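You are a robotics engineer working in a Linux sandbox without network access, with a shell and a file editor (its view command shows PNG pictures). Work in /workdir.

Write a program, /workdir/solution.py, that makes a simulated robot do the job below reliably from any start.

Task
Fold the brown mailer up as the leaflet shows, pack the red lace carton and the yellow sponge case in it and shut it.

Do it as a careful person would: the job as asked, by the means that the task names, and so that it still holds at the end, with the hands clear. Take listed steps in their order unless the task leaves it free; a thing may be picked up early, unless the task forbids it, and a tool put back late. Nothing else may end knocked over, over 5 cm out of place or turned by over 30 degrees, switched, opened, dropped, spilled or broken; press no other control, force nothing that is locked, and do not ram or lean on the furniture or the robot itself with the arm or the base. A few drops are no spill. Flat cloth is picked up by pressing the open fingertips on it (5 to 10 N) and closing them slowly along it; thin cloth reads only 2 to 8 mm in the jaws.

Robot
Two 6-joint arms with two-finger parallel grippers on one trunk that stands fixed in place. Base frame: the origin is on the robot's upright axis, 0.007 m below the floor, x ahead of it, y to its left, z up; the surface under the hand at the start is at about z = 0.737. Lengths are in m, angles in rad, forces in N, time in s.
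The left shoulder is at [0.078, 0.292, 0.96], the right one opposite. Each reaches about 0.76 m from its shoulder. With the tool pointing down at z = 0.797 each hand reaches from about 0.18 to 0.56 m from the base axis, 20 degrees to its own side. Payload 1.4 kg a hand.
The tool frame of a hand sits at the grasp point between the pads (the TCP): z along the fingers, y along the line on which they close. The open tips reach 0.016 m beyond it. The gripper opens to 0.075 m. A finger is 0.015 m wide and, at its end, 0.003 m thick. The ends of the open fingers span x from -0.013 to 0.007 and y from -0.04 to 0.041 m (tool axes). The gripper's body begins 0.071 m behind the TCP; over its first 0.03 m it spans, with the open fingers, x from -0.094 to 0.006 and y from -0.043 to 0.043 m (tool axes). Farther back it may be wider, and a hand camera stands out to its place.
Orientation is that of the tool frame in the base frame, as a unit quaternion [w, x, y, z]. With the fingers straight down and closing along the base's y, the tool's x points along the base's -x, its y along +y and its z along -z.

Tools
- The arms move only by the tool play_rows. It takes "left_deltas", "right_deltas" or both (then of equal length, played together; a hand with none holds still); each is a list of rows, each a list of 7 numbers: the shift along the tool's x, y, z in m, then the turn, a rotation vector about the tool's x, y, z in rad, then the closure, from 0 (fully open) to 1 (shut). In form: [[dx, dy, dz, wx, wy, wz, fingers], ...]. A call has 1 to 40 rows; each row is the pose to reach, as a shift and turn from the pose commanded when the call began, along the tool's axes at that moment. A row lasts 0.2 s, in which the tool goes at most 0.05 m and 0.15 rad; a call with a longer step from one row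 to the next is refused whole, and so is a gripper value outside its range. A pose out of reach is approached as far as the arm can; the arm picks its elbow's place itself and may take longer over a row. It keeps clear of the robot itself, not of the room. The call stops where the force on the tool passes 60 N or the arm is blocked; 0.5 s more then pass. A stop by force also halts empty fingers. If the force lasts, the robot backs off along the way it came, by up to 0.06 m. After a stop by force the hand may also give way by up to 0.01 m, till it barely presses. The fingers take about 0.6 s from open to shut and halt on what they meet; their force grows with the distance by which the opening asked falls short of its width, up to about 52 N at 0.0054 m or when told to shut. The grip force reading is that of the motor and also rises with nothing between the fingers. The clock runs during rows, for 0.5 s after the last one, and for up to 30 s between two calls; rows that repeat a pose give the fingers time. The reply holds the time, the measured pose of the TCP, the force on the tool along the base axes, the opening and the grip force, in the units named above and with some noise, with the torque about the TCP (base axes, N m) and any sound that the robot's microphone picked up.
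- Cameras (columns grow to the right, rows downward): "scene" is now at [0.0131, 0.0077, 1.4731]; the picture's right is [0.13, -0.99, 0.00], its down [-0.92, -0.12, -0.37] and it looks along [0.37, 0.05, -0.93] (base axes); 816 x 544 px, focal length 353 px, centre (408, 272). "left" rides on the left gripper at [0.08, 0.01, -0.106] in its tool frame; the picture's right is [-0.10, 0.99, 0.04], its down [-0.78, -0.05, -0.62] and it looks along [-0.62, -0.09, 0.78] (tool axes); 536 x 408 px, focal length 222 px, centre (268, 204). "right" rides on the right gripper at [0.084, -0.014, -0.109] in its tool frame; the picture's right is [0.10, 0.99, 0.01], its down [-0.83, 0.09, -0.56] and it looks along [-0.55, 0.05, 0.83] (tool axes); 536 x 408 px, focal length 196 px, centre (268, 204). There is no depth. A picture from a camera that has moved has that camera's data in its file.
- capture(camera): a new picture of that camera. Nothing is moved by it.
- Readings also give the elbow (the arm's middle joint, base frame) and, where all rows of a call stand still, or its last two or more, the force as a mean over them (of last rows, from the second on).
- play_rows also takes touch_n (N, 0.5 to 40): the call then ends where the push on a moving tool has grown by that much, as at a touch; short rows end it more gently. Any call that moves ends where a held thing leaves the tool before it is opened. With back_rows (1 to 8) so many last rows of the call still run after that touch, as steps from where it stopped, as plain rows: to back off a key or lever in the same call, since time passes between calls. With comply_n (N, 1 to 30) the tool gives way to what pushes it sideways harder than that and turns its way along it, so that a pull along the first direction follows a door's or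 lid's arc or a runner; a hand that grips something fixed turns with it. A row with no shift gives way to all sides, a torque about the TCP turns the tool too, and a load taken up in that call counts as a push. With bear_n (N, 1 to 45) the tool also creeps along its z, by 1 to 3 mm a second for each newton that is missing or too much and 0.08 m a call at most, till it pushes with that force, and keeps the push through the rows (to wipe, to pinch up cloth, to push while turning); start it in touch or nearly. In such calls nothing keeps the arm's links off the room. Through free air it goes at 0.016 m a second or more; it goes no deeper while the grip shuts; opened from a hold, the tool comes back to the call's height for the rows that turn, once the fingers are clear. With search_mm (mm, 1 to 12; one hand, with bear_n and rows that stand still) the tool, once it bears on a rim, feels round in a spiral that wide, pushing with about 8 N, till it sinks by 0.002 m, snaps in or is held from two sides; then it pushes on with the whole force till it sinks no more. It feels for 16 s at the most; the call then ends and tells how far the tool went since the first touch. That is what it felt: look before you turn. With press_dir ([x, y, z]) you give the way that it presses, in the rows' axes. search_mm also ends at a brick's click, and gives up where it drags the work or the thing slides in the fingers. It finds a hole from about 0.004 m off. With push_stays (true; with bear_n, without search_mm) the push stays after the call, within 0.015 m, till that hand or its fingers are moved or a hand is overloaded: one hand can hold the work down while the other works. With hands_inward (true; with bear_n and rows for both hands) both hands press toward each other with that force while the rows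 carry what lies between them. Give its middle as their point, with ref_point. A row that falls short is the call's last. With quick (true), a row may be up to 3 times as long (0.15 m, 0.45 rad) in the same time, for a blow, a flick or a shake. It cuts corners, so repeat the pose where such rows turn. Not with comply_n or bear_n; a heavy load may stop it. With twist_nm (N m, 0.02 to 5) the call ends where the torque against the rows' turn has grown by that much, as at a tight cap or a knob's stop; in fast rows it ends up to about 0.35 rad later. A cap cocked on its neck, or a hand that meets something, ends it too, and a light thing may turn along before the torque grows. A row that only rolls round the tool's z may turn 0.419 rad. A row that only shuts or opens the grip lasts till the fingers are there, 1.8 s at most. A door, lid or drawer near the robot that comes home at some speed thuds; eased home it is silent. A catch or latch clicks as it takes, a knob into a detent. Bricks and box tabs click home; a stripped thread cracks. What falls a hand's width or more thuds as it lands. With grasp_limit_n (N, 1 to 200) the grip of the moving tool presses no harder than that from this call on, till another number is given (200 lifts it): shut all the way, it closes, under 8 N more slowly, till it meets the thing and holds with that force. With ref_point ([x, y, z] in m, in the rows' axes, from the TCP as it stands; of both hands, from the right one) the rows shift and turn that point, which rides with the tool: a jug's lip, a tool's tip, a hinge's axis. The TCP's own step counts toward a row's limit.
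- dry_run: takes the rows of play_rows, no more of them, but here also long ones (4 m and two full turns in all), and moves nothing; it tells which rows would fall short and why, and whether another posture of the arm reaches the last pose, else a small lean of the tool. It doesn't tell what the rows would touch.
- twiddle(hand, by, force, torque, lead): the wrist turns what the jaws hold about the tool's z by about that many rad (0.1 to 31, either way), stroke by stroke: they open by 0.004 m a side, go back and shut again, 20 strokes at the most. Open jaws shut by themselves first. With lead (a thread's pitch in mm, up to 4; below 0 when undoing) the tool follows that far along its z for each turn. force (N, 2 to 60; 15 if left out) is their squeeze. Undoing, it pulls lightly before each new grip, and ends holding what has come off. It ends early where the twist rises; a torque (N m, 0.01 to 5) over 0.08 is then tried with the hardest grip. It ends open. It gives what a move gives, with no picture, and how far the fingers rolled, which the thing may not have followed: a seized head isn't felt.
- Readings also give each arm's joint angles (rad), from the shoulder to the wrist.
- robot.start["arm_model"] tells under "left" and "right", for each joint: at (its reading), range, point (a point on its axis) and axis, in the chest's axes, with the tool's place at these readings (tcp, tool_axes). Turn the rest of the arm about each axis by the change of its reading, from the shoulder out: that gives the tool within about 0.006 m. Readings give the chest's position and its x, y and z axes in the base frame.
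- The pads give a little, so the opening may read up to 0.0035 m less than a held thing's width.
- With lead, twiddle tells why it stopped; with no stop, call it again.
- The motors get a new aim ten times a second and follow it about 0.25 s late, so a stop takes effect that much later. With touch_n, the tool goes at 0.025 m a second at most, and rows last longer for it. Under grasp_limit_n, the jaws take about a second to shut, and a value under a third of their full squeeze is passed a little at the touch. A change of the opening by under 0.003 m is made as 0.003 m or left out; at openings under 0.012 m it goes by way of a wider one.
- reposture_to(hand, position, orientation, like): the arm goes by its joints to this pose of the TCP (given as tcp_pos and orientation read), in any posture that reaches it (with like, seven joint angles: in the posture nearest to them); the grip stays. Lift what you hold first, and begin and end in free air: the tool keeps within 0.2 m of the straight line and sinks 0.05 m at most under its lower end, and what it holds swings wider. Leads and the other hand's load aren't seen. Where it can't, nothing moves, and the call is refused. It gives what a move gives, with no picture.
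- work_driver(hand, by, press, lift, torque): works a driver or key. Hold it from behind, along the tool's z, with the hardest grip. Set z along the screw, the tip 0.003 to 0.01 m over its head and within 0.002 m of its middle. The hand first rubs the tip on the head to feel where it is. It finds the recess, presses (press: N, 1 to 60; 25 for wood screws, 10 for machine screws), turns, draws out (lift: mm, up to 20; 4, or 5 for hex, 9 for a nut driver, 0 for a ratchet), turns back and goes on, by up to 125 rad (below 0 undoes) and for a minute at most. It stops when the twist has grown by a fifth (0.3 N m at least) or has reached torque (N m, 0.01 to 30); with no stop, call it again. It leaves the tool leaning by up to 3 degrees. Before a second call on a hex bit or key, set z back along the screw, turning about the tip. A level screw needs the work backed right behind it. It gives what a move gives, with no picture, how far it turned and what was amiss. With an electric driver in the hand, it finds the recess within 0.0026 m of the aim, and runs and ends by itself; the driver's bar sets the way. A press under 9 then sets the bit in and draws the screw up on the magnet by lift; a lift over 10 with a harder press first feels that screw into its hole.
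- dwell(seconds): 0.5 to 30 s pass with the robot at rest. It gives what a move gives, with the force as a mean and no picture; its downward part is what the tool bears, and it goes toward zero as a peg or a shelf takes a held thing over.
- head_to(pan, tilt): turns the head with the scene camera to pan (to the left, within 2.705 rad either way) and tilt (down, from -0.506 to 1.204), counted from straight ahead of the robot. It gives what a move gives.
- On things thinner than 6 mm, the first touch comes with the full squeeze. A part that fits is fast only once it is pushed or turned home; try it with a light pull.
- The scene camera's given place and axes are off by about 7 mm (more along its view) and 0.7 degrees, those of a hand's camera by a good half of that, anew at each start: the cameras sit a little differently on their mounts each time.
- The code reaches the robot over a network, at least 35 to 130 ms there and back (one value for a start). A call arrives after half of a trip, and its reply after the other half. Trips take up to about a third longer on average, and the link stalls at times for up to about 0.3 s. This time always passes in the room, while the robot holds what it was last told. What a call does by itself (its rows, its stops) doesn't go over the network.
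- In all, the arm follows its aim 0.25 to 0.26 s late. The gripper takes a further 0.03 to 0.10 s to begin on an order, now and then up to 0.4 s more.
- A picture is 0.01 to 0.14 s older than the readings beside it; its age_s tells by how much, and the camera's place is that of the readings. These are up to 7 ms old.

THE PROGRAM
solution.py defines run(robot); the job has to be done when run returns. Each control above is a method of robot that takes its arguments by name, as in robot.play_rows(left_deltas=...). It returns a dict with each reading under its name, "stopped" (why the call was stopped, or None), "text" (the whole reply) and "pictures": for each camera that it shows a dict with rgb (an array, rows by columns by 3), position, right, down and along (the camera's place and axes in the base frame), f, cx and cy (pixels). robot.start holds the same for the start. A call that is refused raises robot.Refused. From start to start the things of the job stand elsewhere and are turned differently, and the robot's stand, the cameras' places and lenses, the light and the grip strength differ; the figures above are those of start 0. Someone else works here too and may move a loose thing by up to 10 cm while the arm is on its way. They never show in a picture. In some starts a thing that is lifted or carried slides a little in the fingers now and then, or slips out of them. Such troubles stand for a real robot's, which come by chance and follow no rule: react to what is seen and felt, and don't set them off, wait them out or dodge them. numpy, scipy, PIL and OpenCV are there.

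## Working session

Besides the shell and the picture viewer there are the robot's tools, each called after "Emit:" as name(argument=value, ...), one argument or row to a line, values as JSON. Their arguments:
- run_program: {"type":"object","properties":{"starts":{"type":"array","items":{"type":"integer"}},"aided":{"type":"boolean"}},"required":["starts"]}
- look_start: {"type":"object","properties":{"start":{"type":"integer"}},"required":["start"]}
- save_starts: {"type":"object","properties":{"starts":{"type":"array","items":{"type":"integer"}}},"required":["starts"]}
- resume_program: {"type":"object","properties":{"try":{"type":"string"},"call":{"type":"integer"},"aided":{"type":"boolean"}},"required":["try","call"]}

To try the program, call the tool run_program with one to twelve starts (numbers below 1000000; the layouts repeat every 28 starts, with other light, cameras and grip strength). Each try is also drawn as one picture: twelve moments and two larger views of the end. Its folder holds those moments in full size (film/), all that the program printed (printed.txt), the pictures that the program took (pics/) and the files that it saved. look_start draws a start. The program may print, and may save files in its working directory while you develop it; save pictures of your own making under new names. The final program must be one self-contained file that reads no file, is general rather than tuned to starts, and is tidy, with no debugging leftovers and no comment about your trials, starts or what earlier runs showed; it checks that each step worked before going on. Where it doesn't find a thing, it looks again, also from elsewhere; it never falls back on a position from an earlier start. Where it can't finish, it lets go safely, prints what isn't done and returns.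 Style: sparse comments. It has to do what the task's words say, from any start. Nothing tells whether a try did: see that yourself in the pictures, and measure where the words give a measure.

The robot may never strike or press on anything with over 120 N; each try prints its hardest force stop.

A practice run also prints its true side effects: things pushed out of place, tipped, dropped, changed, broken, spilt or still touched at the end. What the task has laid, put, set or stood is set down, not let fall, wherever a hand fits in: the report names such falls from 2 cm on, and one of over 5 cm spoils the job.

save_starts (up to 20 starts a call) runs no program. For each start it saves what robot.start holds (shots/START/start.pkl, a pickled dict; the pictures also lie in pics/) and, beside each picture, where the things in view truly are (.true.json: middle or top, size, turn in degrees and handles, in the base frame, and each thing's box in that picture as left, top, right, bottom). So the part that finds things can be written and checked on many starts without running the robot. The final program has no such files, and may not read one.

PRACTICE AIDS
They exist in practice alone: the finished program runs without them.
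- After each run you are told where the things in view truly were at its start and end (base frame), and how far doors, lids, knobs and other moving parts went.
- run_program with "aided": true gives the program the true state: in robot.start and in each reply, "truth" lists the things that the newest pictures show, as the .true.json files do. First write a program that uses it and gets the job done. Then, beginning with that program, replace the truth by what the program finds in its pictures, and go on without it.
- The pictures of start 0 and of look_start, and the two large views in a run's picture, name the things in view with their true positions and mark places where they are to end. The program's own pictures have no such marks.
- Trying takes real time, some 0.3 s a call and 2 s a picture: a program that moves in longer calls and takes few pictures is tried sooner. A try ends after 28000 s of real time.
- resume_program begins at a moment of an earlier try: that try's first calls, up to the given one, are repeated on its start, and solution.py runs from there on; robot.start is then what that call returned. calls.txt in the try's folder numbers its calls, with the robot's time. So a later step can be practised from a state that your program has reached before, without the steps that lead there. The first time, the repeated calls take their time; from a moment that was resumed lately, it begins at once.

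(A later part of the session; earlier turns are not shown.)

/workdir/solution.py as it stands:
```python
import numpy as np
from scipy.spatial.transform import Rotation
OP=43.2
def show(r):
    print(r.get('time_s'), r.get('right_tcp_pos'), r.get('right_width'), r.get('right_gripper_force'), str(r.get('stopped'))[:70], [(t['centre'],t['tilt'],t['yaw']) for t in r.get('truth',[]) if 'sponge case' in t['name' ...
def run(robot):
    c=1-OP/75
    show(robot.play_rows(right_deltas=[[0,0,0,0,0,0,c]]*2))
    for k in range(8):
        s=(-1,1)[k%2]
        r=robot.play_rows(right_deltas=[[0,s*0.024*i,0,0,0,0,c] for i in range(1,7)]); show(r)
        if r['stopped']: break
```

```bash
cd /workdir; cat src/g_pack.py
```

```text
    def find_item(self, item):
        table = pose((400, 0, self.world.box[2, 3]))
        for spot in ((320, 205, 960), (470, 330, 930), (250, 330, 950)):
            self.arms.move(AHEAD, {h: [(np.multiply(spot, (s, 1, 1)), aim(0, 0, 15), 0)] for h, s in SIDE.items()}, 220)
            for camera in ("scene", *HANDS):
                place = self.world.find_item(self.view(camera), item, table, 560)
                if place is not None:
                    return place
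        raise Failed(f"the {item} is nowhere in view")

    def is_packed(self, item, place):
        corners = [(x * ITEMS[item][0] / 2, y * ITEMS[item][1] / 2, 0) for x in (-1, 1) for y in (-1, 1)]
        return (abs(apply(inv(self.world.box) @ place, corners) - (0, 10, 0))[:, :2] < (88, 72)).all()

    def carry(self, hand, stations, speed=150, settle=0, **options):
        path = [(T[:3, 3] + (0, 0, up), T[:3, :3], opening) for T, up, opening in stations]
        self.arms.move(np.eye(4), {hand: path}, speed, settle, **options)

    def pick(self, hand, item, place, misses):
        """Lifts the item and gives the fingers' slant. They close no more than needed, since a carton is soft."""
        self.carry(hand, [(pose(place[:3, 3], self.arms.target(hand)[:3, :3]), 160, MAX_OPENING)], 200)
        for _ in range(3):
            self.carry(hand, [(best_grasp(hand, place, self.world.box)[1], 80, MAX_OPENING)], 200, 2)
            seen = self.world.find_item(self.view(hand), item, place, 130)
            if seen is None and not misses:
                return None
            was, place = place, place if seen is None else seen
            if np.linalg.norm(between(was, place)[:3]) < 25:
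                break
        slant, grasp = best_grasp(hand, place, self.world.box)
        width = ITEMS[item][0 if self.world.item_width > 36 else 2]
        self.carry(hand, [(grasp, 40, MAX_OPENING), (grasp, 22, MAX_OPENING)], 100)
        self.carry(hand, [(grasp, 0, MAX_OPENING)], 15, touch_n=12 + 8 * self.failures)
        for opening in width - SQUEEZE[item] - np.arange(0, 3, 0.4):
            self.carry(hand, [(grasp, 0, width + 10)], settle=1)
            self.carry(hand, [(grasp, 0, opening)], settle=1)
            if self.arms.reply[hand + "_gripper_force"] > 1.8:
                self.carry(hand, [(grasp, 15, opening)], 100)
                return slant
        self.carry(hand, [(grasp, 0, MAX_OPENING), (grasp, 40, MAX_OPENING)], 100)
        return None

    def set_down(self, hand, item, path, R):
        """Carries the item along the path, as long as it stays in the fingers, and lets go."""
        width = self.arms.opening[hand]
        for p in path:
            self.arms.slipped = False
            self.go(hand, [(p, R, width)], 120 if p[2] > 15 else 40)
            if self.arms.slipped and p[2] > 18:
                if self.world.find_item(self.view(hand), item, pose(self.arms.tip(hand)[:3, 3] - (0, 0, 8)), 20) is None:
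                    break
        self.go(hand, [(p, R, width + 14)], settle=2)
        self.go(hand, [((p[0], p[1] - 15, 100), R, width + 14)], 100)

    def pack(self, item):
        place, misses = np.eye(4), 0
        for _ in range(7):
            was, place = place, self.find_item(item)
            misses = min(misses + 1, 3) if np.linalg.norm(between(was, place)[:3]) < 20 else 0
            self.survey()
            print('item', item, (inv(self.world.box) @ place)[:2, 3], self.world.item_width)  # DEV
            if self.is_packed(item, place):
                return
            hand = "right" if (inv(self.world.box) @ place)[0, 3] > 0 else "left"
            slant = self.pick(hand, item, place, misses)
            print('item width', self.world.item_width)  # DEV
            x, y, _ = self.tip(hand)[:3, 3]
            if slant == PACKING_SLANT:
                back = 66 - ITEMS[item][1] / 2
                over = [(x, y, 85)] if x < 200 else [(190, -10, 25), (160, -10, 85)]
                down = [(40, 0, 85), (40, 5, 55), (40, 5, 18), (40, back, 15), (40, back, 9)]
                self.set_down(hand, item, over + down, aim(0, 0, slant))
            elif slant is not None:
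                self.set_down(hand, item, [(250, 0, 25), (250, 0, 7)], aim(0, 0, slant))
            self.leave(*HANDS)
        raise Failed(f"the {item} could not be put in")
```

```bash
cd /workdir; cat src/a_geom.py src/b_model.py src/c_world.py
```

```text
"""Folds the mailer, packs the carton and the case in it and shuts it.

Lengths are in mm; poses are 4x4 matrices. The box frame has its origin on the
table under the middle of the mailer's floor, X to the right, Y toward the lid.
"""
import re

import cv2
import numpy as np
from scipy.ndimage import map_coordinates
from scipy.optimize import least_squares
from scipy.spatial.transform import Rotation

HANDS = ("left", "right")
SIDE = {"left": -1, "right": 1}
OTHER = {"left": "right", "right": "left"}
MAX_OPENING = 75.0
ITEMS = {"carton": (46, 110, 18), "case": (48, 96, 18)}


class Failed(Exception):
    pass


def sind(a):
    return np.sin(np.radians(a))


def cosd(a):
    return np.cos(np.radians(a))


def unit(v):
    return v / np.maximum(np.linalg.norm(v, axis=-1, keepdims=True), 1e-9)


def rot(v):
    return cv2.Rodrigues(np.array(v, float))[0]


def rotvec(R):
    return Rotation.from_matrix(R).as_rotvec()


def pose(p=(0, 0, 0), R=np.eye(3)):
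    T = np.eye(4)
    T[:3, :3], T[:3, 3] = R, p
    return T


def inv(T):
    return pose(-T[:3, 3] @ T[:3, :3], T[:3, :3].T)


def apply(T, points):
    return np.asarray(points, float) @ T[:3, :3].T + T[:3, 3]


def planar(x, y, z, yaw):
    return pose((x, y, z), rot([0, 0, np.radians(yaw)]))


def nudged(T, twist):
    """T shifted and turned about its own origin, along the outer axes."""
    return pose(T[:3, 3] + twist[:3], rot(twist[3:]) @ T[:3, :3])


def between(A, B):
    return np.r_[B[:3, 3] - A[:3, 3], rotvec(B[:3, :3] @ A[:3, :3].T)]


# ---------------------------------------------------------------- the arms

WRIST_TO_TCP = np.array([44.0, 0, 166.2])
TIP = pose((0, 0, 16.0))
PALM = (6, 0, -82)
FINGER = np.array([(7, 36, 17), (7, 42, 17), (-13, 36, 17), (-55, 36, -71), (10, 36, -71), (10, 64, -71)])
JOINT_STIFFNESS = 1000 * np.array([270, 400, 400, 25, 18, 14])
JOINT_RANGE = np.array([[-2.583, 3.019], [-1.536, 2.059], [0.45, 3.054],
                        [-1.536, 1.536], [0.035, 3.107], [-2.059, 2.059]])


def joints_for(hand, T):
    """Joint angles for a TCP pose, with the arm stretched where it is too far."""
    s, R = SIDE[hand], T[:3, :3]
    w = T[:3, 3] - R @ WRIST_TO_TCP - [60, -300 * s, 960]
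    azimuth = np.arctan2(w[1], w[0])
    A = rot([0, 0, -azimuth]) @ R
    swing, pitch = -np.arcsin(A[1, 2]), np.arctan2(A[0, 2], A[2, 2]) % (2 * np.pi)
    B = rot([-swing, 0, 0]) @ rot([0, -pitch, 0]) @ A
    r = np.hypot(w[0], w[1]) - 20 - 74.1 * np.sin(pitch)
    z = w[2] - 74.1 * np.cos(pitch)
    upper, fore = 264.0, np.hypot(60, 245)
    c = (r * r + z * z - upper ** 2 - fore ** 2) / (2 * upper * fore)
    bend = np.arccos(np.clip(c, -1, 1))
    shoulder = np.arctan2(r, z) - np.arctan2(fore * np.sin(bend), upper + fore * np.cos(bend))
    elbow = bend + np.arctan2(60, 245)
    return np.array([s * azimuth, shoulder, elbow, pitch - shoulder - elbow,
                     np.pi / 2 + s * swing, s * np.arctan2(B[1, 0], B[0, 0])])


def joint_margin(q):
    return min((q - JOINT_RANGE[:, 0]).min(), (JOINT_RANGE[:, 1] - q).min())


def chain(hand, q):
    """The TCP pose, and a point on and the direction of each joint's axis."""
    s = SIDE[hand]
    R = rot([0, 0, s * q[0]])
    points = [np.array([60, -300.0 * s, 960])]
    axes = [np.array([0, 0, 1.0 * s])] + [R[:, 1]] * 3
    points.append(points[0] + 20 * R[:, 0])
    for angle, link in zip(q[1:4], ([0, 0, 264], [-60, 0, 245], [0, 0, 74.1])):
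        R = R @ rot([0, angle, 0])
        points.append(points[-1] + R @ link)
    axes.append(s * R[:, 0])
    R = R @ rot([s * (q[4] - np.pi / 2), 0, 0]) @ rot([0, 0, s * q[5]])
    axes.append(s * R[:, 2])
    return pose(points[-1] + R @ WRIST_TO_TCP, R), np.array(points + points[-1:]), np.array(axes)


def within_reach(hand, T):
    """The TCP pose itself or, near a joint's limit, one that leans a little about the fingertips."""
    q = joints_for(hand, T)
    if joint_margin(q) > 0.04:
        return T
    bounds = JOINT_RANGE.T + [[0.04], [-0.04]]
    fit = least_squares(lambda q: between(chain(hand, q)[0] @ TIP, T @ TIP) * [1, 1, 1, 20, 20, 20],
                        np.clip(q, *bounds), bounds=bounds)
    print('  LEAN', hand, q, np.degrees(np.linalg.norm(fit.fun) / 20).round()) if np.linalg.norm(fit.fun) > 1 else 0  # DEV
    if np.linalg.norm(fit.fun) > 6:
        raise Failed(f"a pose is out of the {hand} arm's reach")
    return chain(hand, fit.x)[0]


def error_basis(hand, q):
    """Columns: what one standard deviation of each flaw of the arm does to the TCP."""
    T, points, axes = chain(hand, q)
    tcp, along = T[:3, 3], T[:3, 2]

    def turns(a, p):
        return np.hstack([np.cross(a, tcp - p), a])

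    def shifts(a):
        return np.hstack([a, 0 * a])

    centres = np.array([points[0], points[1:3].mean(0), points[2:4].mean(0), points[4],
                        points[4] + 10 * along, points[4] + 80 * along])
    weights = np.outer([0, 1.3, 0.85, 0.46, 0.35, 0.75], [0, 0, -9.81e-3])
    load = np.array([np.cross(centres[j:] - points[j], weights[j:]).sum(0) @ axes[j]
                     for j in range(6)])
    J = turns(axes, points)
    travel = q - [0.5, 0.6, 1.6, 0.8, 1.57, 0]
    return np.vstack([J * np.c_[[0.01, 0.01, 0.012, 0.03, 0.025, 0.03]],
                      (J * np.c_[load * [0, 0.0005, 0.002, 0.01, 0.03, 0]])[1:5],
                      J * np.c_[0.004 * travel],
                      0.01 * turns(np.eye(3)[:2], points[0]),
                      5 * shifts(np.eye(3)),
                      1.5 * shifts(unit(np.diff(points[1:5], axis=0)))]).T


ARM_FLAWS = 24


def give(hand, tip, force, contact=(0, 0, 0)):
    """The twist by which a command has to lie beyond the fingertips for the hand to push with a force."""
    _, points, axes = chain(hand, joints_for(hand, within_reach(hand, tip @ inv(TIP))))
    torques = np.cross(axes, apply(tip, contact) - points) @ force
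    return torques / JOINT_STIFFNESS @ np.hstack([np.cross(axes, tip[:3, 3] - points), axes])


# ---------------------------------------------------------------- the mailer

HALF_THICKNESS = 1.5


def mirrored(half):
    return half + [(-x, y) for x, y in reversed(half)]


def make_panels():
    """name: (parent, point on the crease, crease axis, outline in the flat blank)."""
    panels = {
        "floor": (None, (0, 0), (1, 0), mirrored([(108.3, 66.5), (108.3, -66.5)])),
        "front": ("floor", (0, -66.5), (-1, 0),
                  mirrored([(105, -66.5), (105, -129.5), (10, -129.5), (5, -121)])),
        "back": ("floor", (0, 66.5), (1, 0), mirrored([(105, 129.5), (105, 66.5)])),
        "lid": ("back", (0, 129.5), (1, 0), mirrored([(97, 259.2), (97, 129.5)])),
        "tuck": ("lid", (0, 259.2), (1, 0), mirrored([(75, 316), (87, 311), (92.5, 298), (93.2, 259.2)])),
    }
    ear = [(105, 127.2), (143, 124.3), (168, 111.3), (168, 74), (164, 70), (105, 70)]
    wing = [(97, 251.8), (151.9, 232.6), (151.8, 186.5), (143, 170), (134, 156), (125, 145.5),
            (116, 137.5), (107, 132.5), (97, 131.5)]
    for hand, s in SIDE.items():
        for name, parent, x, outline in (
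                ("front ear", "front", 105, [(x, -y) for x, y in reversed(ear)]),
                ("back ear", "back", 105, ear),
                ("wing", "lid", 97, wing),
                ("outer", "floor", 108.3, [(108.3, 68), (171.3, 68), (171.3, -68), (108.3, -68)]),
                ("top", hand + " outer", 171.3, [(171.3, 63.5), (178.1, 63.5), (178.1, -63.5), (171.3, -63.5)]),
                ("inner", hand + " top", 178.1, [(178.1, 63.5), (240, 60.5), (240, 48), (243, 46), (243, 24),
                                                 (240, 22), (240, -22), (243, -24), (243, -46), (240, -48),
                                                 (240, -60.5), (178.1, -63.5)])):
            panels[f"{hand} {name}"] = (parent, (s * x, 0), (0, -s), [(s * x, y) for x, y in outline][::s])
    return {name: (parent, np.array([*point, HALF_THICKNESS]), np.array([*axis, 0.0]),
                   np.array([(x, y, HALF_THICKNESS) for x, y in outline]))
            for name, (parent, point, axis, outline) in panels.items()}


PANELS = make_panels()
NAMES = list(PANELS)
CREASES = NAMES[1:]


def panel_poses(folds):
    poses = {None: np.eye(4)}
    for name, (parent, point, axis, _) in PANELS.items():
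        R = rot(axis * np.radians(folds.get(name, 0)))
        poses[name] = poses[parent] @ pose(point - R @ point, R)
    return np.array([poses[name] for name in NAMES])


def panel_pose(name, folds):
    return panel_poses(folds)[NAMES.index(name)]


def make_edge_samples(spacing=5):
    panel, points, tangents = [], [], []
    for i, name in enumerate(NAMES):
        outline = PANELS[name][3]
        for a, b in zip(outline, np.roll(outline, -1, 0)):
            length = np.linalg.norm(b - a)
            if length > 8:
                for u in np.linspace(3, length - 3, int(length / spacing)):
                    panel.append(i)
                    points.append(a + u * unit(b - a))
                    tangents.append(unit(b - a))
    return np.array(panel), np.array(points), np.array(tangents)


def hangs_on(name, crease):
    return name is not None and (name == crease or hangs_on(PANELS[name][0], crease))


EDGE_PANEL, EDGE_POINT, EDGE_TANGENT = make_edge_samples()
CARRIES = np.array([[hangs_on(name, crease) for crease in CREASES] for name in NAMES])


def in_polygon(outline, xy):
    a, b = outline[None, :, :2], np.roll(outline, -1, 0)[None, :, :2]
    x, y = xy[:, None, 0], xy[:, None, 1]
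    spans = (a[..., 1] > y) != (b[..., 1] > y)
    at = a[..., 0] + (y - a[..., 1]) * (b[..., 0] - a[..., 0]) / (b[..., 1] - a[..., 1] + 1e-12)
    return (spans & (x < at)).sum(1) % 2 == 1


def first_hit(poses, eye, points):
    """Distance along each ray from the eye through a point to the nearest panel, and that panel."""
    depth, which = np.full(len(points), np.inf), np.full(len(points), -1)
    rays = unit(points - eye)
    for i, (name, T) in enumerate(zip(NAMES, poses)):
        origin, d = apply(inv(T), eye), rays @ T[:3, :3]
        t = (HALF_THICKNESS - origin[2]) / (d[:, 2] + 1e-12)
        hit = (t > 0) & (t < depth) & in_polygon(PANELS[name][3], origin + t[:, None] * d)
        depth[hit], which[hit] = t[hit], i
    return depth, which


# ---------------------------------------------------------------- seeing

def camera_reading(picture):
    R = np.stack([picture[k] for k in ("right", "down", "along")], 1)
    return pose(1000 * np.array(picture["position"]), Rotation.from_matrix(R).as_matrix())


def sample(image, uv):
    return map_coordinates(image, [uv[..., 1], uv[..., 0]], order=1, mode="nearest")


def filled(shape, polygons):
    mask = np.zeros(shape, np.float32)
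    for corners in polygons:
        cv2.fillPoly(mask, [np.round(16 * np.clip(corners, -9999, 9999)).astype(np.int32)], 1, shift=4)
    return mask


class View:
    def __init__(self, camera, picture):
        self.camera, self.reading = camera, camera_reading(picture)
        self.f, self.centre = picture["f"], np.array([picture["cx"], picture["cy"]]) - 0.5
        self.rgb = np.asarray(picture["rgb"])
        self.size = np.array(self.rgb.shape[1::-1])
        self.red = cv2.GaussianBlur(self.rgb[..., 0].astype(np.float32), (0, 0), 0.6)
        logs = np.log(cv2.GaussianBlur(self.rgb.astype(np.float32), (0, 0), 0.8) + 3)
        self.warmth, self.blueness = logs[..., 0] - logs[..., 1], logs[..., 2] - logs[..., 1]

    def project(self, C, points):
        d = (points - C[:3, 3]) @ C[:3, :3]
        return self.centre + self.f * d[..., :2] / np.maximum(d[..., 2:], 1e-3)

    def shows(self, uv, margin=5):
        return ((uv > margin) & (uv < self.size - 1 - margin)).all(-1)


class Plan:
    """A square grid on the XY plane of a frame, as a camera at C sees it."""

    def __init__(self, view, C, frame, half, cell):
        self.frame, self.half, self.cell = frame, half, cell
        self.eye = apply(inv(frame), C[:3, 3])
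        X, Y = np.meshgrid(*[np.arange(-half, half + 1, cell)] * 2)
        self.points = apply(frame, np.stack([X, Y, 0 * X], -1))
        self.uv = np.clip(view.project(C, self.points), -9, 9999).astype(np.float32)

    def lay(self, image):
        return cv2.remap(image.astype(np.float32), self.uv, None, cv2.INTER_LINEAR)

    def cells(self, points):
        rays = apply(inv(self.frame), points) - self.eye
        return (self.eye[:2] - rays[:, :2] * self.eye[2] / rays[:, 2:] + self.half) / self.cell

    def cover(self, polygons):
        return filled(self.uv.shape[:2], map(self.cells, polygons))


class World:
    """One Gaussian belief about the flaws of arms and cameras, the mailer's place and its folds."""

    LENS = {"scene": np.arange(0, 6), "left": np.arange(6, 12), "right": np.arange(12, 18)}
    ARM = {"left": 18 + np.arange(ARM_FLAWS), "right": 18 + ARM_FLAWS + np.arange(ARM_FLAWS)}
    PLACE = 18 + 2 * ARM_FLAWS + np.arange(4)
    FOLD = PLACE[-1] + 1 + np.arange(len(CREASES))
    PLAY = FOLD[-1] + 1 + np.arange(6)

    def __init__(self, start):
        self.mount = {h: inv(tcp_reading(start, h)) @ camera_reading(start["pictures"][h]) for h in HANDS}
        self.x = np.zeros(self.PLAY[-1] + 1)
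        self.P = np.eye(len(self.x))
        self.reset(self.LENS["scene"], 0, [5, 5, 8, 0.008, 0.008, 0.008])
        for h in HANDS:
            self.reset(self.LENS[h], 0, [3, 3, 6, 0.005, 0.005, 0.005])
        self.reset(self.PLACE, [380, 0, 732, -90], [100, 100, 8, 30])
        self.reset(self.FOLD, 0, 0.05)
        self.hues, self.top, self.item_width = {}, None, 0

    def reset(self, index, value, spread):
        self.x[index] = value
        self.P[index, :] = self.P[:, index] = 0
        self.P[index, index] = np.square(spread)

    def expect(self, crease, angle, spread):
        self.reset(self.FOLD[CREASES.index(crease)], angle, spread)

    def loosen(self, shift, turn):
        self.P[self.PLACE, self.PLACE] += np.square([shift, shift, 0, turn])
        self.P[self.FOLD, self.FOLD] += 1

    @property
    def box(self):
        return planar(*self.x[self.PLACE])

    @property
    def folds(self):
        return dict(zip(CREASES, self.x[self.FOLD]))

    def true_tcp(self, hand, T):
        return nudged(T, error_basis(hand, joints_for(hand, T)) @ self.x[self.ARM[hand]])

    def command_for(self, hand, wanted):
        T = wanted
        for _ in range(3):
            T = nudged(T, between(self.true_tcp(hand, T), wanted))
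        return within_reach(hand, T)

    def camera(self, view):
        """The camera's true pose, and its derivative (a twist about the lens) by the belief."""
        name, J = view.camera, np.zeros((6, len(self.x)))
        C = view.reading
        if name in HANDS:
            T = C @ inv(self.mount[name])
            J[:, self.ARM[name]] = error_basis(name, joints_for(name, T))
            J[:, self.PLAY] = np.eye(6)
            C = nudged(T, J @ self.x) @ self.mount[name]
            J[:3] += np.cross(J[3:].T, C[:3, 3] - T[:3, 3]).T
        e = self.x[self.LENS[name]]
        J[:, self.LENS[name]] = np.kron(np.eye(2), C[:3, :3])
        return C @ pose(e[:3], rot(e[3:])), J

    def outline(self, view, C):
        """Visible points of the mailer's silhouette: panel, place, pixel and outward normal."""
        poses = self.box @ panel_poses(self.folds)
        R, eye = poses[EDGE_PANEL, :3, :3], C[:3, 3]
        points = np.einsum("nij,nj->ni", R, EDGE_POINT) + poses[EDGE_PANEL, :3, 3]
        tangents = np.einsum("nij,nj->ni", R, EDGE_TANGENT)
        across = unit(np.cross(points - eye, tangents))
        across *= np.sign((across * np.cross(R[:, :, 2], tangents)).sum(1))[:, None]
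        points += HALF_THICKNESS * np.sign((across * R[:, :, 2]).sum(1))[:, None] * R[:, :, 2]
        uv = view.project(C, points)
        t = unit(view.project(C, points + tangents) - uv)
        normals = np.c_[-t[:, 1], t[:, 0]]
        gain = ((view.project(C, points + across) - uv) * normals).sum(1)
        normals *= np.sign(gain)[:, None]
        keep = view.shows(uv)
        for pixels in (1, 4):
            beside = points + across * pixels / np.maximum(abs(gain), 0.05)[:, None]
            keep[keep] = first_hit(poses, eye, beside[keep])[1] < 0
        return EDGE_PANEL[keep], points[keep], uv[keep], normals[keep]

    def slopes(self, view, C, J_camera, panel, points, normals):
        """How far each edge point moves across its edge in the picture, by the belief."""
        uv = view.project(C, points)
        g = np.stack([((view.project(C, points + 0.1 * e) - uv) * normals).sum(1) * 10 for e in np.eye(3)], 1)
        J = -np.hstack([g, np.cross(points - C[:3, 3], g)]) @ J_camera
        J[:, self.PLACE] = np.c_[g, np.radians(np.cross(points - self.box[:3, 3], g)[:, 2])]
        for k, T in enumerate((self.box @ panel_poses(self.folds))[1:]):
            _, point, axis, _ = PANELS[CREASES[k]]
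            moment = np.cross(points - apply(T, point), g) @ T[:3, :3] @ axis
            J[:, self.FOLD[k]] = np.radians(moment) * CARRIES[panel, k]
        return J

    def find_edges(self, view, uv, normals, reach):
        """Offset of the best step from card to table along each normal, and where there is one."""
        card, table, _ = self.hues[view.camera]
        steps = np.arange(-np.ceil(reach.max()) - 3, np.ceil(reach.max()) + 3.01, 0.5)
        line = uv[:, None] + normals[:, None] * steps[:, None]
        share = (sample(view.warmth, line) - table) / (card - table)
        red = sample(view.red, line)
        offsets = steps[6:-6]
        drop = red[:, 5:-7] - red[:, 7:-5]
        score = drop * (share[:, :-12] > 0.72) * (share[:, 12:] < 0.33) * (red[:, 2:-10] > 1.15 * red[:, 10:-2])
        score = score * np.maximum(1 - 0.5 * (offsets / reach[:, None]) ** 2, 0) * (abs(offsets) <= reach[:, None])
        best = score.argmax(1)
        near = np.maximum(drop, 0) ** 2 * (abs(offsets - offsets[best][:, None]) <= 1.5)
        return near @ offsets / (near.sum(1) + 1e-9), score.max(1) > 2

    def observe(self, view, rounds=9):
        """Fits the belief to a picture; gives the number of edge points that then agree."""
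        self.reset(self.PLAY, 0, [0.6, 0.6, 0.5, 0.002, 0.002, 0.002])
        x0, information = self.x.copy(), np.linalg.inv(self.P)
        for k in range(rounds):
            C, J_camera = self.camera(view)
            panel, points, uv, normals = self.outline(view, C)
            if len(uv) < 15:
                self.x = x0
                return 0
            J = self.slopes(view, C, J_camera, panel, points, normals)
            spread = np.sqrt(np.einsum("ni,ni->n", J @ self.P, J))
            reach = np.clip(3 * spread, 0, 40) * 0.65 ** max(k - 1, 0) + 2.5
            offset, found = self.find_edges(view, uv, normals, reach)
            scale = np.maximum(reach / 3.5, 0.8)
            weight = found / (1 + (offset / scale) ** 2) / 1.2 ** 2
            H = information + J.T @ (J * weight[:, None])
            self.x = self.x + np.linalg.solve(H, J.T @ (weight * offset) - information @ (self.x - x0))
        self.P = np.linalg.inv(H)
        agree = found & (abs(offset) < 1.5)
        dev_seen(self, view, uv, agree)  # DEV
        return int(agree.sum())

    def surfaces(self, view):
        """Which pixels show card and which the table's top."""
        if view.camera not in self.hues:
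            level = view.warmth - np.percentile(view.warmth[view.red > 25], 6)
            return (level > 0.23) & (level < 0.75), level < 0.12
        card, table, blueness = self.hues[view.camera]
        share = (view.warmth - table) / (card - table)
        card = (share > 0.72) & (share < 1.7) & (abs(view.blueness - blueness + 0.07) < 0.24)
        return card & self.over_table(view), (share < 0.3) & self.past_fingers(view)

    def past_fingers(self, view):
        """Which pixels are not taken up by the camera's own open fingers."""
        if view.camera not in HANDS:
            return True
        corners = (view.project(self.mount[view.camera], FINGER * (1, s, 1)) for s in (-1, 1))
        return filled(view.red.shape, [cv2.convexHull(np.float32(uv))[:, 0] for uv in corners]) == 0

    def over_table(self, view):
        """Which pixels look toward the table's top."""
        if self.top is None:
            return True
        C, (plan, top) = self.camera(view)[0], self.top
        u, v = np.meshgrid(*map(np.arange, view.size))
        rays = np.c_[(np.c_[u.ravel(), v.ravel()] - view.centre) / view.f, np.ones(u.size)] @ C[:3, :3].T
        points = C[:3, 3] + rays * (plan.frame[2, 3] - C[2, 3]) / np.minimum(rays[:, 2:], -1e-3)
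        return ((sample(top, plan.cells(points)) > 0) & (rays[:, 2] < 0)).reshape(u.shape)

    def see_table(self, view):
        """Plans of the table's top: what shows of it, what the mailer covers, and all of it."""
        plan = self.plan(view, 560)
        cover = cv2.dilate(np.uint8(plan.cover(self.polygons())), np.ones((7, 7)))
        bare = cv2.morphologyEx(np.uint8(plan.lay(self.surfaces(view)[1]) > 0.3), cv2.MORPH_OPEN, np.ones((5, 5)))
        parts = cv2.connectedComponents(bare | np.uint8(cover & (plan.points[..., 0] > self.box[0, 3])))[1]
        hull = cv2.convexHull(cv2.findNonZero(bare * (parts == parts[len(parts) // 2, len(parts) // 2 + 5])))
        self.top = plan, cv2.fillPoly(0 * bare, [hull], 1)
        return bare, cover, *self.top

    def plan(self, view, half, cell=4, height=0):
        x, y, z, _ = self.x[self.PLACE]
        return Plan(view, self.camera(view)[0], pose((x, y, z + height)), half, cell)

    def polygons(self, change=0, folds=()):
        poses = planar(*self.x[self.PLACE] + change) @ panel_poses(dict(self.folds, **dict(folds)))
        return [apply(T, PANELS[name][3]) for name, T in zip(NAMES, poses)]

    def search(self, view, reach, turn, folds=()):
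        """The change of place with which the mailer best covers the card in view, and how well."""
        wide, near = self.plan(view, 440 + reach), self.plan(view, 440)
        card, table = (wide.lay(mask) for mask in self.surfaces(view))
        best = (-np.inf, None)
        for angle in range(-turn, turn + 1, 3):
            cover = near.cover(self.polygons([0, 0, 0, angle], folds))
            rim = cv2.dilate(cover, np.ones((15, 15))) - cover
            scores = cv2.matchTemplate(card - table, cover, cv2.TM_CCORR) - cv2.matchTemplate(card, rim, cv2.TM_CCORR)
            _, score, _, corner = cv2.minMaxLoc(scores / cover.sum())
            if score > best[0]:
                best = score, np.array([*(wide.cell * np.array(corner) - reach), 0, angle])
        return best

    def likeliest(self, view, guesses):
        """Which set of folds best covers the card in view; earlier ones win where it is close."""
        C, (card, table) = self.camera(view)[0], self.surfaces(view)
        scores = []
        for folds in guesses:
            cover = filled(card.shape, [view.project(C, corners) for corners in self.polygons(0, folds)]) > 0
            scores.append(int(card[cover].sum()) - int(table[cover].sum()) - 3 * len(scores) - 15 * bool(scores))
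        self.dev = scores  # DEV
        return guesses[np.argmax(scores)]

    def learn_hues(self, view, change):
        plan = self.plan(view, 600)
        cover = plan.cover(self.polygons(change))
        card, table = (plan.lay(mask) > 0.9 for mask in self.surfaces(view))
        card, table = card & (cover > 0), table & (cv2.dilate(cover, np.ones((15, 15))) > cover)
        warmth, blueness = plan.lay(view.warmth), plan.lay(view.blueness)
        self.hues[view.camera] = np.median(warmth[card]), np.median(warmth[table]), np.median(blueness[card])

    def free_place(self, view, wanted):
        """The place nearest to the wanted one to which the mailer can slide on free table."""
        place, poses = self.x[self.PLACE], panel_poses(self.folds)
        bare, cover, plan, top = self.see_table(view)
        free = np.uint8((bare >= top) | (cover > 0)
                        | (cv2.erode(top, np.ones((9, 9))) == 0) & (plan.points[..., 0] < place[0]))
        room, support = (plan.cell * cv2.distanceTransform(m, cv2.DIST_L2, 3).clip(0, 99) for m in (free, top))
        room = np.where(plan.points[..., 0] > place[0] + 200, np.minimum(room, support), room)
        edge = (np.einsum("nij,nj->ni", poses[EDGE_PANEL, :3, :3], EDGE_POINT) + poses[EDGE_PANEL, :3, 3])[::3]
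        edge[:, 2] = 0
        feet = np.array([(-90, -66, 0), (90, -66, 0)])

        def cost(goal):
            swept = np.vstack([apply(planar(*place + share * (goal - place)), edge) for share in (0.25, 0.5, 0.75, 1)])
            clearance = sample(room, plan.cells(swept)).min()
            ledge = sample(support, plan.cells(apply(planar(*goal), feet))).min()
            return (np.sum(((goal - wanted) / [20, 45, np.inf, 6]) ** 2)
                    + (max(25 - clearance, 0) / 3) ** 2 + (max(32 - ledge, 0) / 4) ** 2)

        self.dev = plan, room, support  # DEV
        return min((np.array([x, y, place[2], wanted[3] + turn]) for x in wanted[0] + np.arange(-64, 41, 8)
                    for y in wanted[1] + np.arange(-105, 106, 15) for turn in (-10, -5, 0, 5, 10)), key=cost)

    def find_item(self, view, item, frame, reach):
        """The item's frame, if it lies flat on the given frame's plane within reach of its origin."""
        card, table, blueness = self.hues[view.camera]
        share = (view.warmth - table) / (card - table)
        mask = colour = view.blueness < blueness - 0.45 if item == "case" else (share > 1.8) & (view.red > 30)
        if item == "carton":
            bright = (view.red > 1.45 * np.median(np.append(view.red[share < 0.2], 60))) & (share > 0.3)
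            mask = colour | (bright | (view.red > 240)) & (view.blueness > blueness + 0.1)
        plan = Plan(view, self.camera(view)[0], frame @ pose((0, 0, 12)), reach + 70, 2)
        blobs, colour = np.uint8((plan.lay(mask) > 0.5) & (plan.points[..., 0] > 150)), plan.lay(colour)
        blobs = cv2.morphologyEx(blobs, cv2.MORPH_CLOSE, np.ones((5, 5)))
        blobs = cv2.morphologyEx(blobs, cv2.MORPH_OPEN, np.ones((5, 5)))
        self.dev = []  # DEV
        best = (1, None)
        for blob in cv2.findContours(blobs, cv2.RETR_EXTERNAL, cv2.CHAIN_APPROX_SIMPLE)[0]:
            centre, size, turn = cv2.minAreaRect(blob)
            coloured = colour[filled(colour.shape, [blob[:, 0]]) > 0].mean()
            misfit = np.linalg.norm((np.sort(size) * plan.cell - ITEMS[item][:2] - 3) / [35, 28])
            misfit += (coloured < 0.03) + 0.5 * (item == "carton" and coloured > 0.55)
            if misfit < 1: self.dev.append((round(misfit, 2), round(float(coloured), 2), apply(frame, (*(plan.cell * np.array(centre) - plan.half), 0))[:2]))  # DEV
            if misfit < best[0] and cv2.contourArea(blob) > 0.65 * np.prod(size):
                self.item_width = min(size) * plan.cell
                best = misfit, frame @ planar(*(plan.cell * np.array(centre) - plan.half), 0,
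                                              turn + 90 * (size[0] > size[1]))
        return best[1]
```

```bash
cd /workdir; cat src/d_motion.py src/e_job.py src/i_run.py src/j_main.txt
```

```text
# ---------------------------------------------------------------- moving

UPRIGHT = np.array([[0, -1, 0], [-1, 0, 0], [0, 0, -1.0]])
AHEAD = planar(0, 0, 0, -90)


def aim(spin=0, to_x=0, to_y=0):
    """Fingers down and camera at the front, spun about Z, then pointed toward X and Y (degrees)."""
    return rot(np.radians([to_y, -to_x, 0])) @ rot([0, 0, np.radians(spin)]) @ UPRIGHT


def sided(hand, T):
    return T if hand == "right" else np.diag([-1, 1, 1, 1]) @ T @ np.diag([1, -1, 1, 1])


def lean(degrees):
    """Leans a hand outward, about Y."""
    return rot([0, np.radians(degrees), 0])


def polar(radius, angle, behind=0):
    """A point in the XZ plane, that far behind a panel that stands at the angle."""
    return np.array([radius * cosd(angle) + behind * sind(angle), 0, radius * sind(angle) - behind * cosd(angle)])


def touching(point, normal, R):
    """Where the shut fingertips have to be to touch a face at a point."""
    x, y, _ = R.T
    return point + 3.5 * x + (7.5 * abs(x @ normal) + 3 * abs(y @ normal)) * normal


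def shifted(waypoint, by):
    return np.add(waypoint[0], by), *waypoint[1:]


def tcp_reading(reply, hand):
    w, x, y, z = reply[hand + "_orientation"]
    return pose(1000 * np.array(reply[hand + "_tcp_pos"]), Rotation.from_quat([x, y, z, w]).as_matrix())


class Arms:
    """Moves the true fingertips along waypoints: (position, orientation, opening)."""

    def __init__(self, robot, world):
        self.robot, self.world, self.reply = robot, world, robot.start
        self.command = {h: tcp_reading(robot.start, h) for h in HANDS}
        self.opening = {h: min(1000 * robot.start[h + "_width"], MAX_OPENING) for h in HANDS}
        self.heard, self.slipped = "", False

    def target(self, hand):
        return self.world.true_tcp(hand, self.command[hand]) @ TIP

    def tip(self, hand):
        return self.world.true_tcp(hand, tcp_reading(self.reply, hand)) @ TIP

    def width(self, hand):
        return 1000 * self.reply[hand + "_width"]

    def force(self, hand):
        return np.array(self.reply.get(hand + "_mean force", self.reply[hand + "_contact_force"]))

    def move(self, frame, paths, speed=150, settle=0, **options):
        """Both hands pass their n-th waypoints together; speed is in mm/s."""
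        tracks = {h: [(self.target(h), self.opening[h])] for h in paths}
        for i in range(max(map(len, paths.values()))):
            legs, count = {}, 1
            for h, path in paths.items():
                p, R, opening = path[min(i, len(path) - 1)]
                T, was = tracks[h][-1]
                twist = between(T, frame @ pose(p, R))
                legs[h] = T, twist, was, opening
                count = max(count, np.linalg.norm(twist[:3]) / (0.2 * speed),
                            np.linalg.norm(twist[3:]) / 0.13, abs(opening - was) / 25)
            count = int(np.ceil(count - 0.02))
            for h, (T, twist, was, opening) in legs.items():
                tracks[h] += [(nudged(T, twist * k / count), was + (opening - was) * k / count)
                              for k in range(1, count + 1)]
        rows = {h: [(self.world.command_for(h, T @ inv(TIP)), opening)
                    for T, opening in track[1:] + track[-1:] * settle] for h, track in tracks.items()}
        while any(rows.values()):
            rows = self.play(rows, options)

    def play(self, rows, options):
        """Plays as many rows as fit in a call and gives back those that are left."""
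        deltas = {}
        for h, track in rows.items():
            steps = [(inv(self.command[h]) @ T, opening) for T, opening in track[:40]]
            deltas[h + "_deltas"] = [np.r_[D[:3, 3] / 1000, rotvec(D[:3, :3]),
                                           np.clip(1 - opening / MAX_OPENING, 0, 1)].tolist()
                                     for D, opening in steps]
        self.reply = self.robot.play_rows(**deltas, **options)
        for h, track in rows.items():
            self.command[h], self.opening[h] = track[:40][-1]
        dev_played(self, rows)  # DEV
        self.heard += "".join(re.findall(r"heard:.*", self.reply["text"]))
        stop = self.reply["stopped"]
        if not stop and "out of reach" not in self.reply["text"]:
            return {h: track[40:] for h, track in rows.items()}
        count = max(map(len, rows.values()))
        rows = {h: rows.get(h) or [(self.command[h], self.opening[h])] * count for h in HANDS}
        self.command = {h: tcp_reading(self.reply, h) for h in HANDS}
        if "left the tool" not in str(stop):
            raise Failed("a move fell short: " + str(stop or "out of reach"))
        self.slipped = True
        done = min(int(re.search(r"row (\d+)", stop)[1]), count) - 1
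        return {h: [(nudged(self.command[h], between(self.command[h], track[done][0]) / 2), track[done][1])]
                + track[done:] for h, track in rows.items()}


# ---------------------------------------------------------------- the job

REST = (215, -10, 110), aim(0, 0, 15)
HIGH = (190, 20, 205), aim(90, -50), 0
SIDE_VIEW = (170, -80, 180), aim(90, -40), MAX_OPENING
EAR_VIEW = (120, 50, 97), aim(110), MAX_OPENING
FRONT_RIM = (68, -67, 49), aim(90, -48)
PACKING_SLANT = 30
FEW_EDGES = 24
STOPPING_FORCE = 60
SQUEEZE = {"carton": 0.5, "case": 1.7}
BACK = 91
TILT = panel_pose("right outer", {"right outer": -7})


def ear_distance(hand, box):
    return np.linalg.norm(apply(box, (170 * SIDE[hand], 90, 0))[:2] - (60, -300 * SIDE[hand]))


def ear_slant(hand, box):
    """How far a hand has to point ahead to work on its back ear."""
    return np.interp(ear_distance(hand, box), (200, 380, 430, 520), (-20, 11, 14, 30))


def astride(lid, tuck, gap=0, radius=41, ahead=0):
    """The waypoint with one fingertip on the tuck and the other on the lid, or that far off it."""
    to_y = np.clip(lid - 28, ahead, 41)
    R = rot([np.radians(to_y), 0, 0]) @ aim(90, -30)
    opening = min((radius * sind(tuck) + HALF_THICKNESS * (1 - cosd(tuck)) + gap) / cosd(lid - to_y), MAX_OPENING)
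    point = apply(panel_pose("tuck", {"back": BACK, "lid": lid, "tuck": tuck}), (-68, 259.2 + radius, 0))
    return point - opening / 2 * R[:, 1] - 4 * R[:, 0], R, opening


def best_grasp(hand, place, box):
    """The slant and fingertip pose with which an arm best reaches an item, clear of the stand and the mailer."""
    def merit(option):
        slant, T = option
        margin = min(joint_margin(joints_for(hand, pose((0, 0, z)) @ T @ inv(TIP))) for z in (0, 85))
        bulk = apply(T, [(84, 0, -125), (-70, 0, -100)])
        room = bulk[:, 0].min() - 205
        if abs((inv(box) @ T)[0, 3]) > 110:
            room = min(room, abs(apply(inv(box), bulk)[:, 0]).min() - 175)
        spin = (SIDE[hand] * np.degrees(np.arctan2(T[0, 1], -T[1, 1])) + 300) % 360 - 120
        return min(margin, room / 150 + 0.15, 0.15) - abs(spin - 45) / 5000 - abs(slant - PACKING_SLANT) / 600

    return max(((slant, place @ planar(0, 0, 8, turn) @ pose(R=aim(0, 0, slant)))
                for turn in (0, 180) for slant in (PACKING_SLANT, 45, 10, -10, -30)), key=merit)


class Job:
    def __init__(self, robot):
        self.robot = robot
        self.world = World(robot.start)
        self.arms = Arms(robot, self.world)
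        self.lead = self.holder = self.trouble = None
        self.failures, self.lost, self.tuck = 0, False, 52

    @property
    def near(self):
        """The hand on whose side the mailer lies."""
        return "left" if apply(self.world.box, (0, 100, 0))[1] > 0 else "right"

    def view(self, camera):
        reply = self.robot.capture(camera=camera)
        dev_truth(reply)  # DEV
        DEV['log'].append(['pic', DEV['call'], camera, reply, self.world.x.copy(), self.world.P.copy()])  # DEV
        return View(camera, reply["pictures"][camera])

    def go(self, hands, path, speed=150, settle=0, **options):
        self.go_both({h: path for h in ([hands] if hands in HANDS else hands)}, speed, settle, **options)

    def go_both(self, paths, speed=150, settle=0, **options):
        """Waypoints are written for the right hand and may end in a force to push with."""
        box, tracks = self.world.box, {}
        for hand, path in paths.items():
            for p, R, opening, *push in path:
                T = box @ sided(hand, pose(p, R))
                if push:
                    force = box[:3, :3] @ (push[0] * np.array([SIDE[hand], 1, 1]))
                    T = nudged(T, give(hand, T, force, *push[1:]))
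                tracks.setdefault(hand, []).append((T[:3, 3], T[:3, :3], opening))
        self.arms.move(np.eye(4), tracks, speed, settle, **options)

    def tip(self, hand):
        return sided(hand, inv(self.world.box) @ self.arms.tip(hand))

    def target(self, hand):
        return sided(hand, inv(self.world.box) @ self.arms.target(hand))

    def park(self, *hands):
        self.arms.move(AHEAD, {h: [((SIDE[h] * 400, 300, 930), aim(), 0)] for h in hands}, 220)

    def straight(self, hand, p, R):
        """The waypoint that stays where it would be if the mailer lay straight."""
        turn = rot([0, 0, SIDE[hand] * np.radians(-90 - self.world.x[self.world.PLACE][3])])
        return turn @ p, turn @ R

    def leave(self, *hands):
        def way_out(hand):
            T = self.tip(hand)
            (x, y, z), R, opening = T[:3, 3], T[:3, :3], self.arms.opening[hand]
            aside = [((REST[0][0], y, z), R, opening)] if z > 115 and x < 190 else []
            rest = self.straight(hand, *REST)
            return [((x, y, max(z, 100)), R, opening), *aside, (*rest, opening), (*rest, 0)]

        self.go_both({h: way_out(h) for h in hands})

    def survey(self, expected=(), others=(), camera="scene", reach=120):
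        """Finds the mailer again; folds that were worked on are as expected or like one of the others."""
        world, view = self.world, self.view(camera)
        guesses, changes = [dict(expected, **folds) for folds in [{}, *others]], {(0, 0, 0, 0)}
        world.loosen(5, 2)
        if camera == "scene":
            for folds in (expected, world.likeliest(view, guesses)):
                change = world.search(view, reach, reach // 4, folds)[1]
                changes.add(tuple(change * (abs(change) > [8, 8, 1, 4]).any()))
        fits = [(FEW_EDGES, world.x, world.P)]
        for change in changes:
            world.x, world.P = map(np.copy, fits[0][1:])
            world.x[world.PLACE] += change
            if any(change): print('  MOVED?', np.array(change))  # DEV
            for name, angle in world.likeliest(view, guesses).items():
                world.expect(name, angle, 6)
            fits.append((world.observe(view), world.x, world.P))
        count, world.x, world.P = max(fits, key=lambda fit: fit[0])
        DEV['log'][-1] += [self.world.x.copy(), self.world.P.copy()]  # DEV
        self.lost = count == FEW_EDGES
        if self.lost:
            raise Failed("the mailer is not seen where it should be")
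        return world.folds

    def measure(self, crease, expected, camera="scene", top=110):
        angles = sorted(range(0, top + 1, 10), key=lambda a: abs(a - expected))
        return self.survey({crease: expected}, [{crease: a} for a in angles], camera)[crease]

    def find_blank(self):
        world = self.world
        self.park(*HANDS)
        for pan, tilt in ((None, None), (0, 1.1), (0.5, 1.1), (-0.5, 1.1)):
            if tilt:
                self.robot.head_to(pan=pan, tilt=tilt)
            view = self.view("scene")
            fit, change = world.search(view, 240, 72)
            if fit > 0.55:
                world.learn_hues(view, change)
                world.reset(world.PLACE, world.x[world.PLACE] + change, [30, 30, 8, 5])
                if world.observe(view) > 120:
                    world.see_table(view)
                    return
        raise Failed("the flat mailer is not in view")

    def calibrate(self):
        """Pictures of the blank from several postures tell where the hands truly are."""
        world = self.world
        frame = planar(*world.x[world.PLACE][:3], -90)
        stations = [(130, -30, 170, 0, 0, 10), (150, 0, 70, 0, 0, 0), (130, 0, 70, -75, -25, 0),
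                    (130, 130, 80, 0, 0, 35), (150, 20, 90, 45, -35, 0)]
        for dx, dy, dz, spin, to_x, to_y in stations:
            self.arms.move(frame, {h: [((s * dx, dy, dz), aim(s * spin, s * to_x, to_y), 0)]
                                   for h, s in SIDE.items()}, 200, settle=2)
            for h in HANDS:
                view = self.view(h)
                if h not in world.hues:
                    world.learn_hues(view, world.search(view, 60, 9)[1])
                world.observe(view)
        self.leave(*HANDS)
        self.lead = min(HANDS, key=lambda h: ear_distance(h, world.box))

    def succeeds(self, action, *arguments):
        try:
            action(*arguments)
            return True
        except (Failed, self.robot.Refused) as trouble:
            self.trouble = trouble
            print("RETRY", action.__name__, trouble)  # DEV
            return False

    def let_go(self, hand):
        width, T = self.arms.width(hand), self.tip(hand)
        retreat = np.clip(130 - T[0, 3], 30, 150) if T[0, 2] < -0.5 else 30
        self.release(hand, min(width + 45, MAX_OPENING) if width > 0.9 else 0, retreat)

    def look_around(self):
        self.park(*HANDS)
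        self.survey(reach=240)
        self.leave(*HANDS)

    def back_off(self):
        """Lets go and takes both hands clear."""
        for _ in range(3):
            self.succeeds(self.go_both, {h: [(T[:3, 3], T[:3, :3], self.arms.opening[h])]
                                         for h in HANDS for T in [self.tip(h)]})
            hands = sorted(HANDS, key=self.arms.width, reverse=True)
            if all([self.succeeds(action, hand) for action in (self.let_go, self.leave) for hand in hands]):
                break
        if self.lost:
            self.succeeds(self.look_around)

    def attempt(self, step, *arguments):
        """Tries a step a few times; gives what went wrong, if it never worked."""
        for self.failures in range(4):
            if self.succeeds(step, *arguments):
                return None
            trouble = self.trouble
            self.back_off()
        return trouble

    def steps(self):
        return [("find the mailer", self.find_blank),
                ("calibrate the hands", self.calibrate),
                ("fold one back ear", lambda: self.fold_back_ear(self.lead)),
                ("square the blank up", self.square_up),
                ("fold the other back ear", lambda: self.fold_back_ear(OTHER[self.lead])),
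                ("raise the back wall", self.start_walls),
                ("raise the front wall", self.fold_front),
                ("turn the front ears in", self.turn_front_ears),
                ("lock one side wall", self.first_side),
                ("lock the other side wall", self.second_side),
                *[(f"pack the {item}", self.pack, item) for item in ITEMS],
                *[(f"fold the {h} wing", self.fold_wing, h) for h in HANDS],
                ("bend the tuck", self.bend_tuck),
                ("shut the lid", self.shut_lid)]


def run(robot):
    job = Job(robot)
    steps = job.steps()
    for done, (name, *step) in enumerate(steps):
        trouble = job.attempt(*step)
        if trouble:
            print(f"Could not {name}: {trouble}.")
            print("Not done:", "; ".join(left for left, *_ in steps[done:]))
            break
    job.succeeds(job.park, *HANDS)
```

```bash
cd /workdir; cat dev/gl.py; ls runs | tail -30; cat runs/144_start311/printed.txt | tail; sed -n 1,5p runs/144_start311/calls.txt
```

```text
import sys,pickle,re
sys.path.insert(0,'/workdir')
import numpy as np
from solution import *
import builtins; print=builtins.print
d,h,item,a,b=sys.argv[1:6]
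log=pickle.load(open('/workdir/runs/%s/log.pkl'%d,'rb')); w=World(log[0][3])
for e in log:
    if e[0]!='play' or not int(a)<=e[1]<=int(b): continue
    r=e[2]; c=[x for x in r.get('truth',[]) if item in x['name']]
    w.x=e[5]; T=w.true_tcp(h,tcp_reading(r,h))@TIP
    s='#%d op%.1f w%.1f g%.1f z%.1f'%(e[1],e[4][h],1000*r[h+'_width'],r[h+'_gripper_force'],T[2,3]-w.box[2,3])
    if c: s+=' off%s tilt%s %s'%(apply(inv(T),1000*np.array(c[0]['centre'])).round(0),c[0].get('tilt'),c[0]['size'] if e[1]<int(a)+3 else '')
    print(s,*re.findall('heard:.*',r['text']),str(r['stopped'] or '')[:50])
140_start298
141_start292
141_start293
141_start295
141_start298
142_start292
142_start293
142_start295
142_start298
143_start293
144_start304
144_start305
144_start306
144_start307
144_start308
144_start309
144_start310
144_start311
144_start312
144_start313
144_start314
144_start315
145_start311
145_start312
146_start311
147_start20
148_start285
149_start312
150_start312
151_start312
Could not pack the carton: the carton could not be put in.
Not done: pack the carton; pack the case; fold the left wing; fold the right wing; bend the tuck; shut the lid
1 2.2 s play_rows
2 2.3 s capture
3 5.5 s play_rows
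4 5.5 s capture
5 5.8 s capture
```

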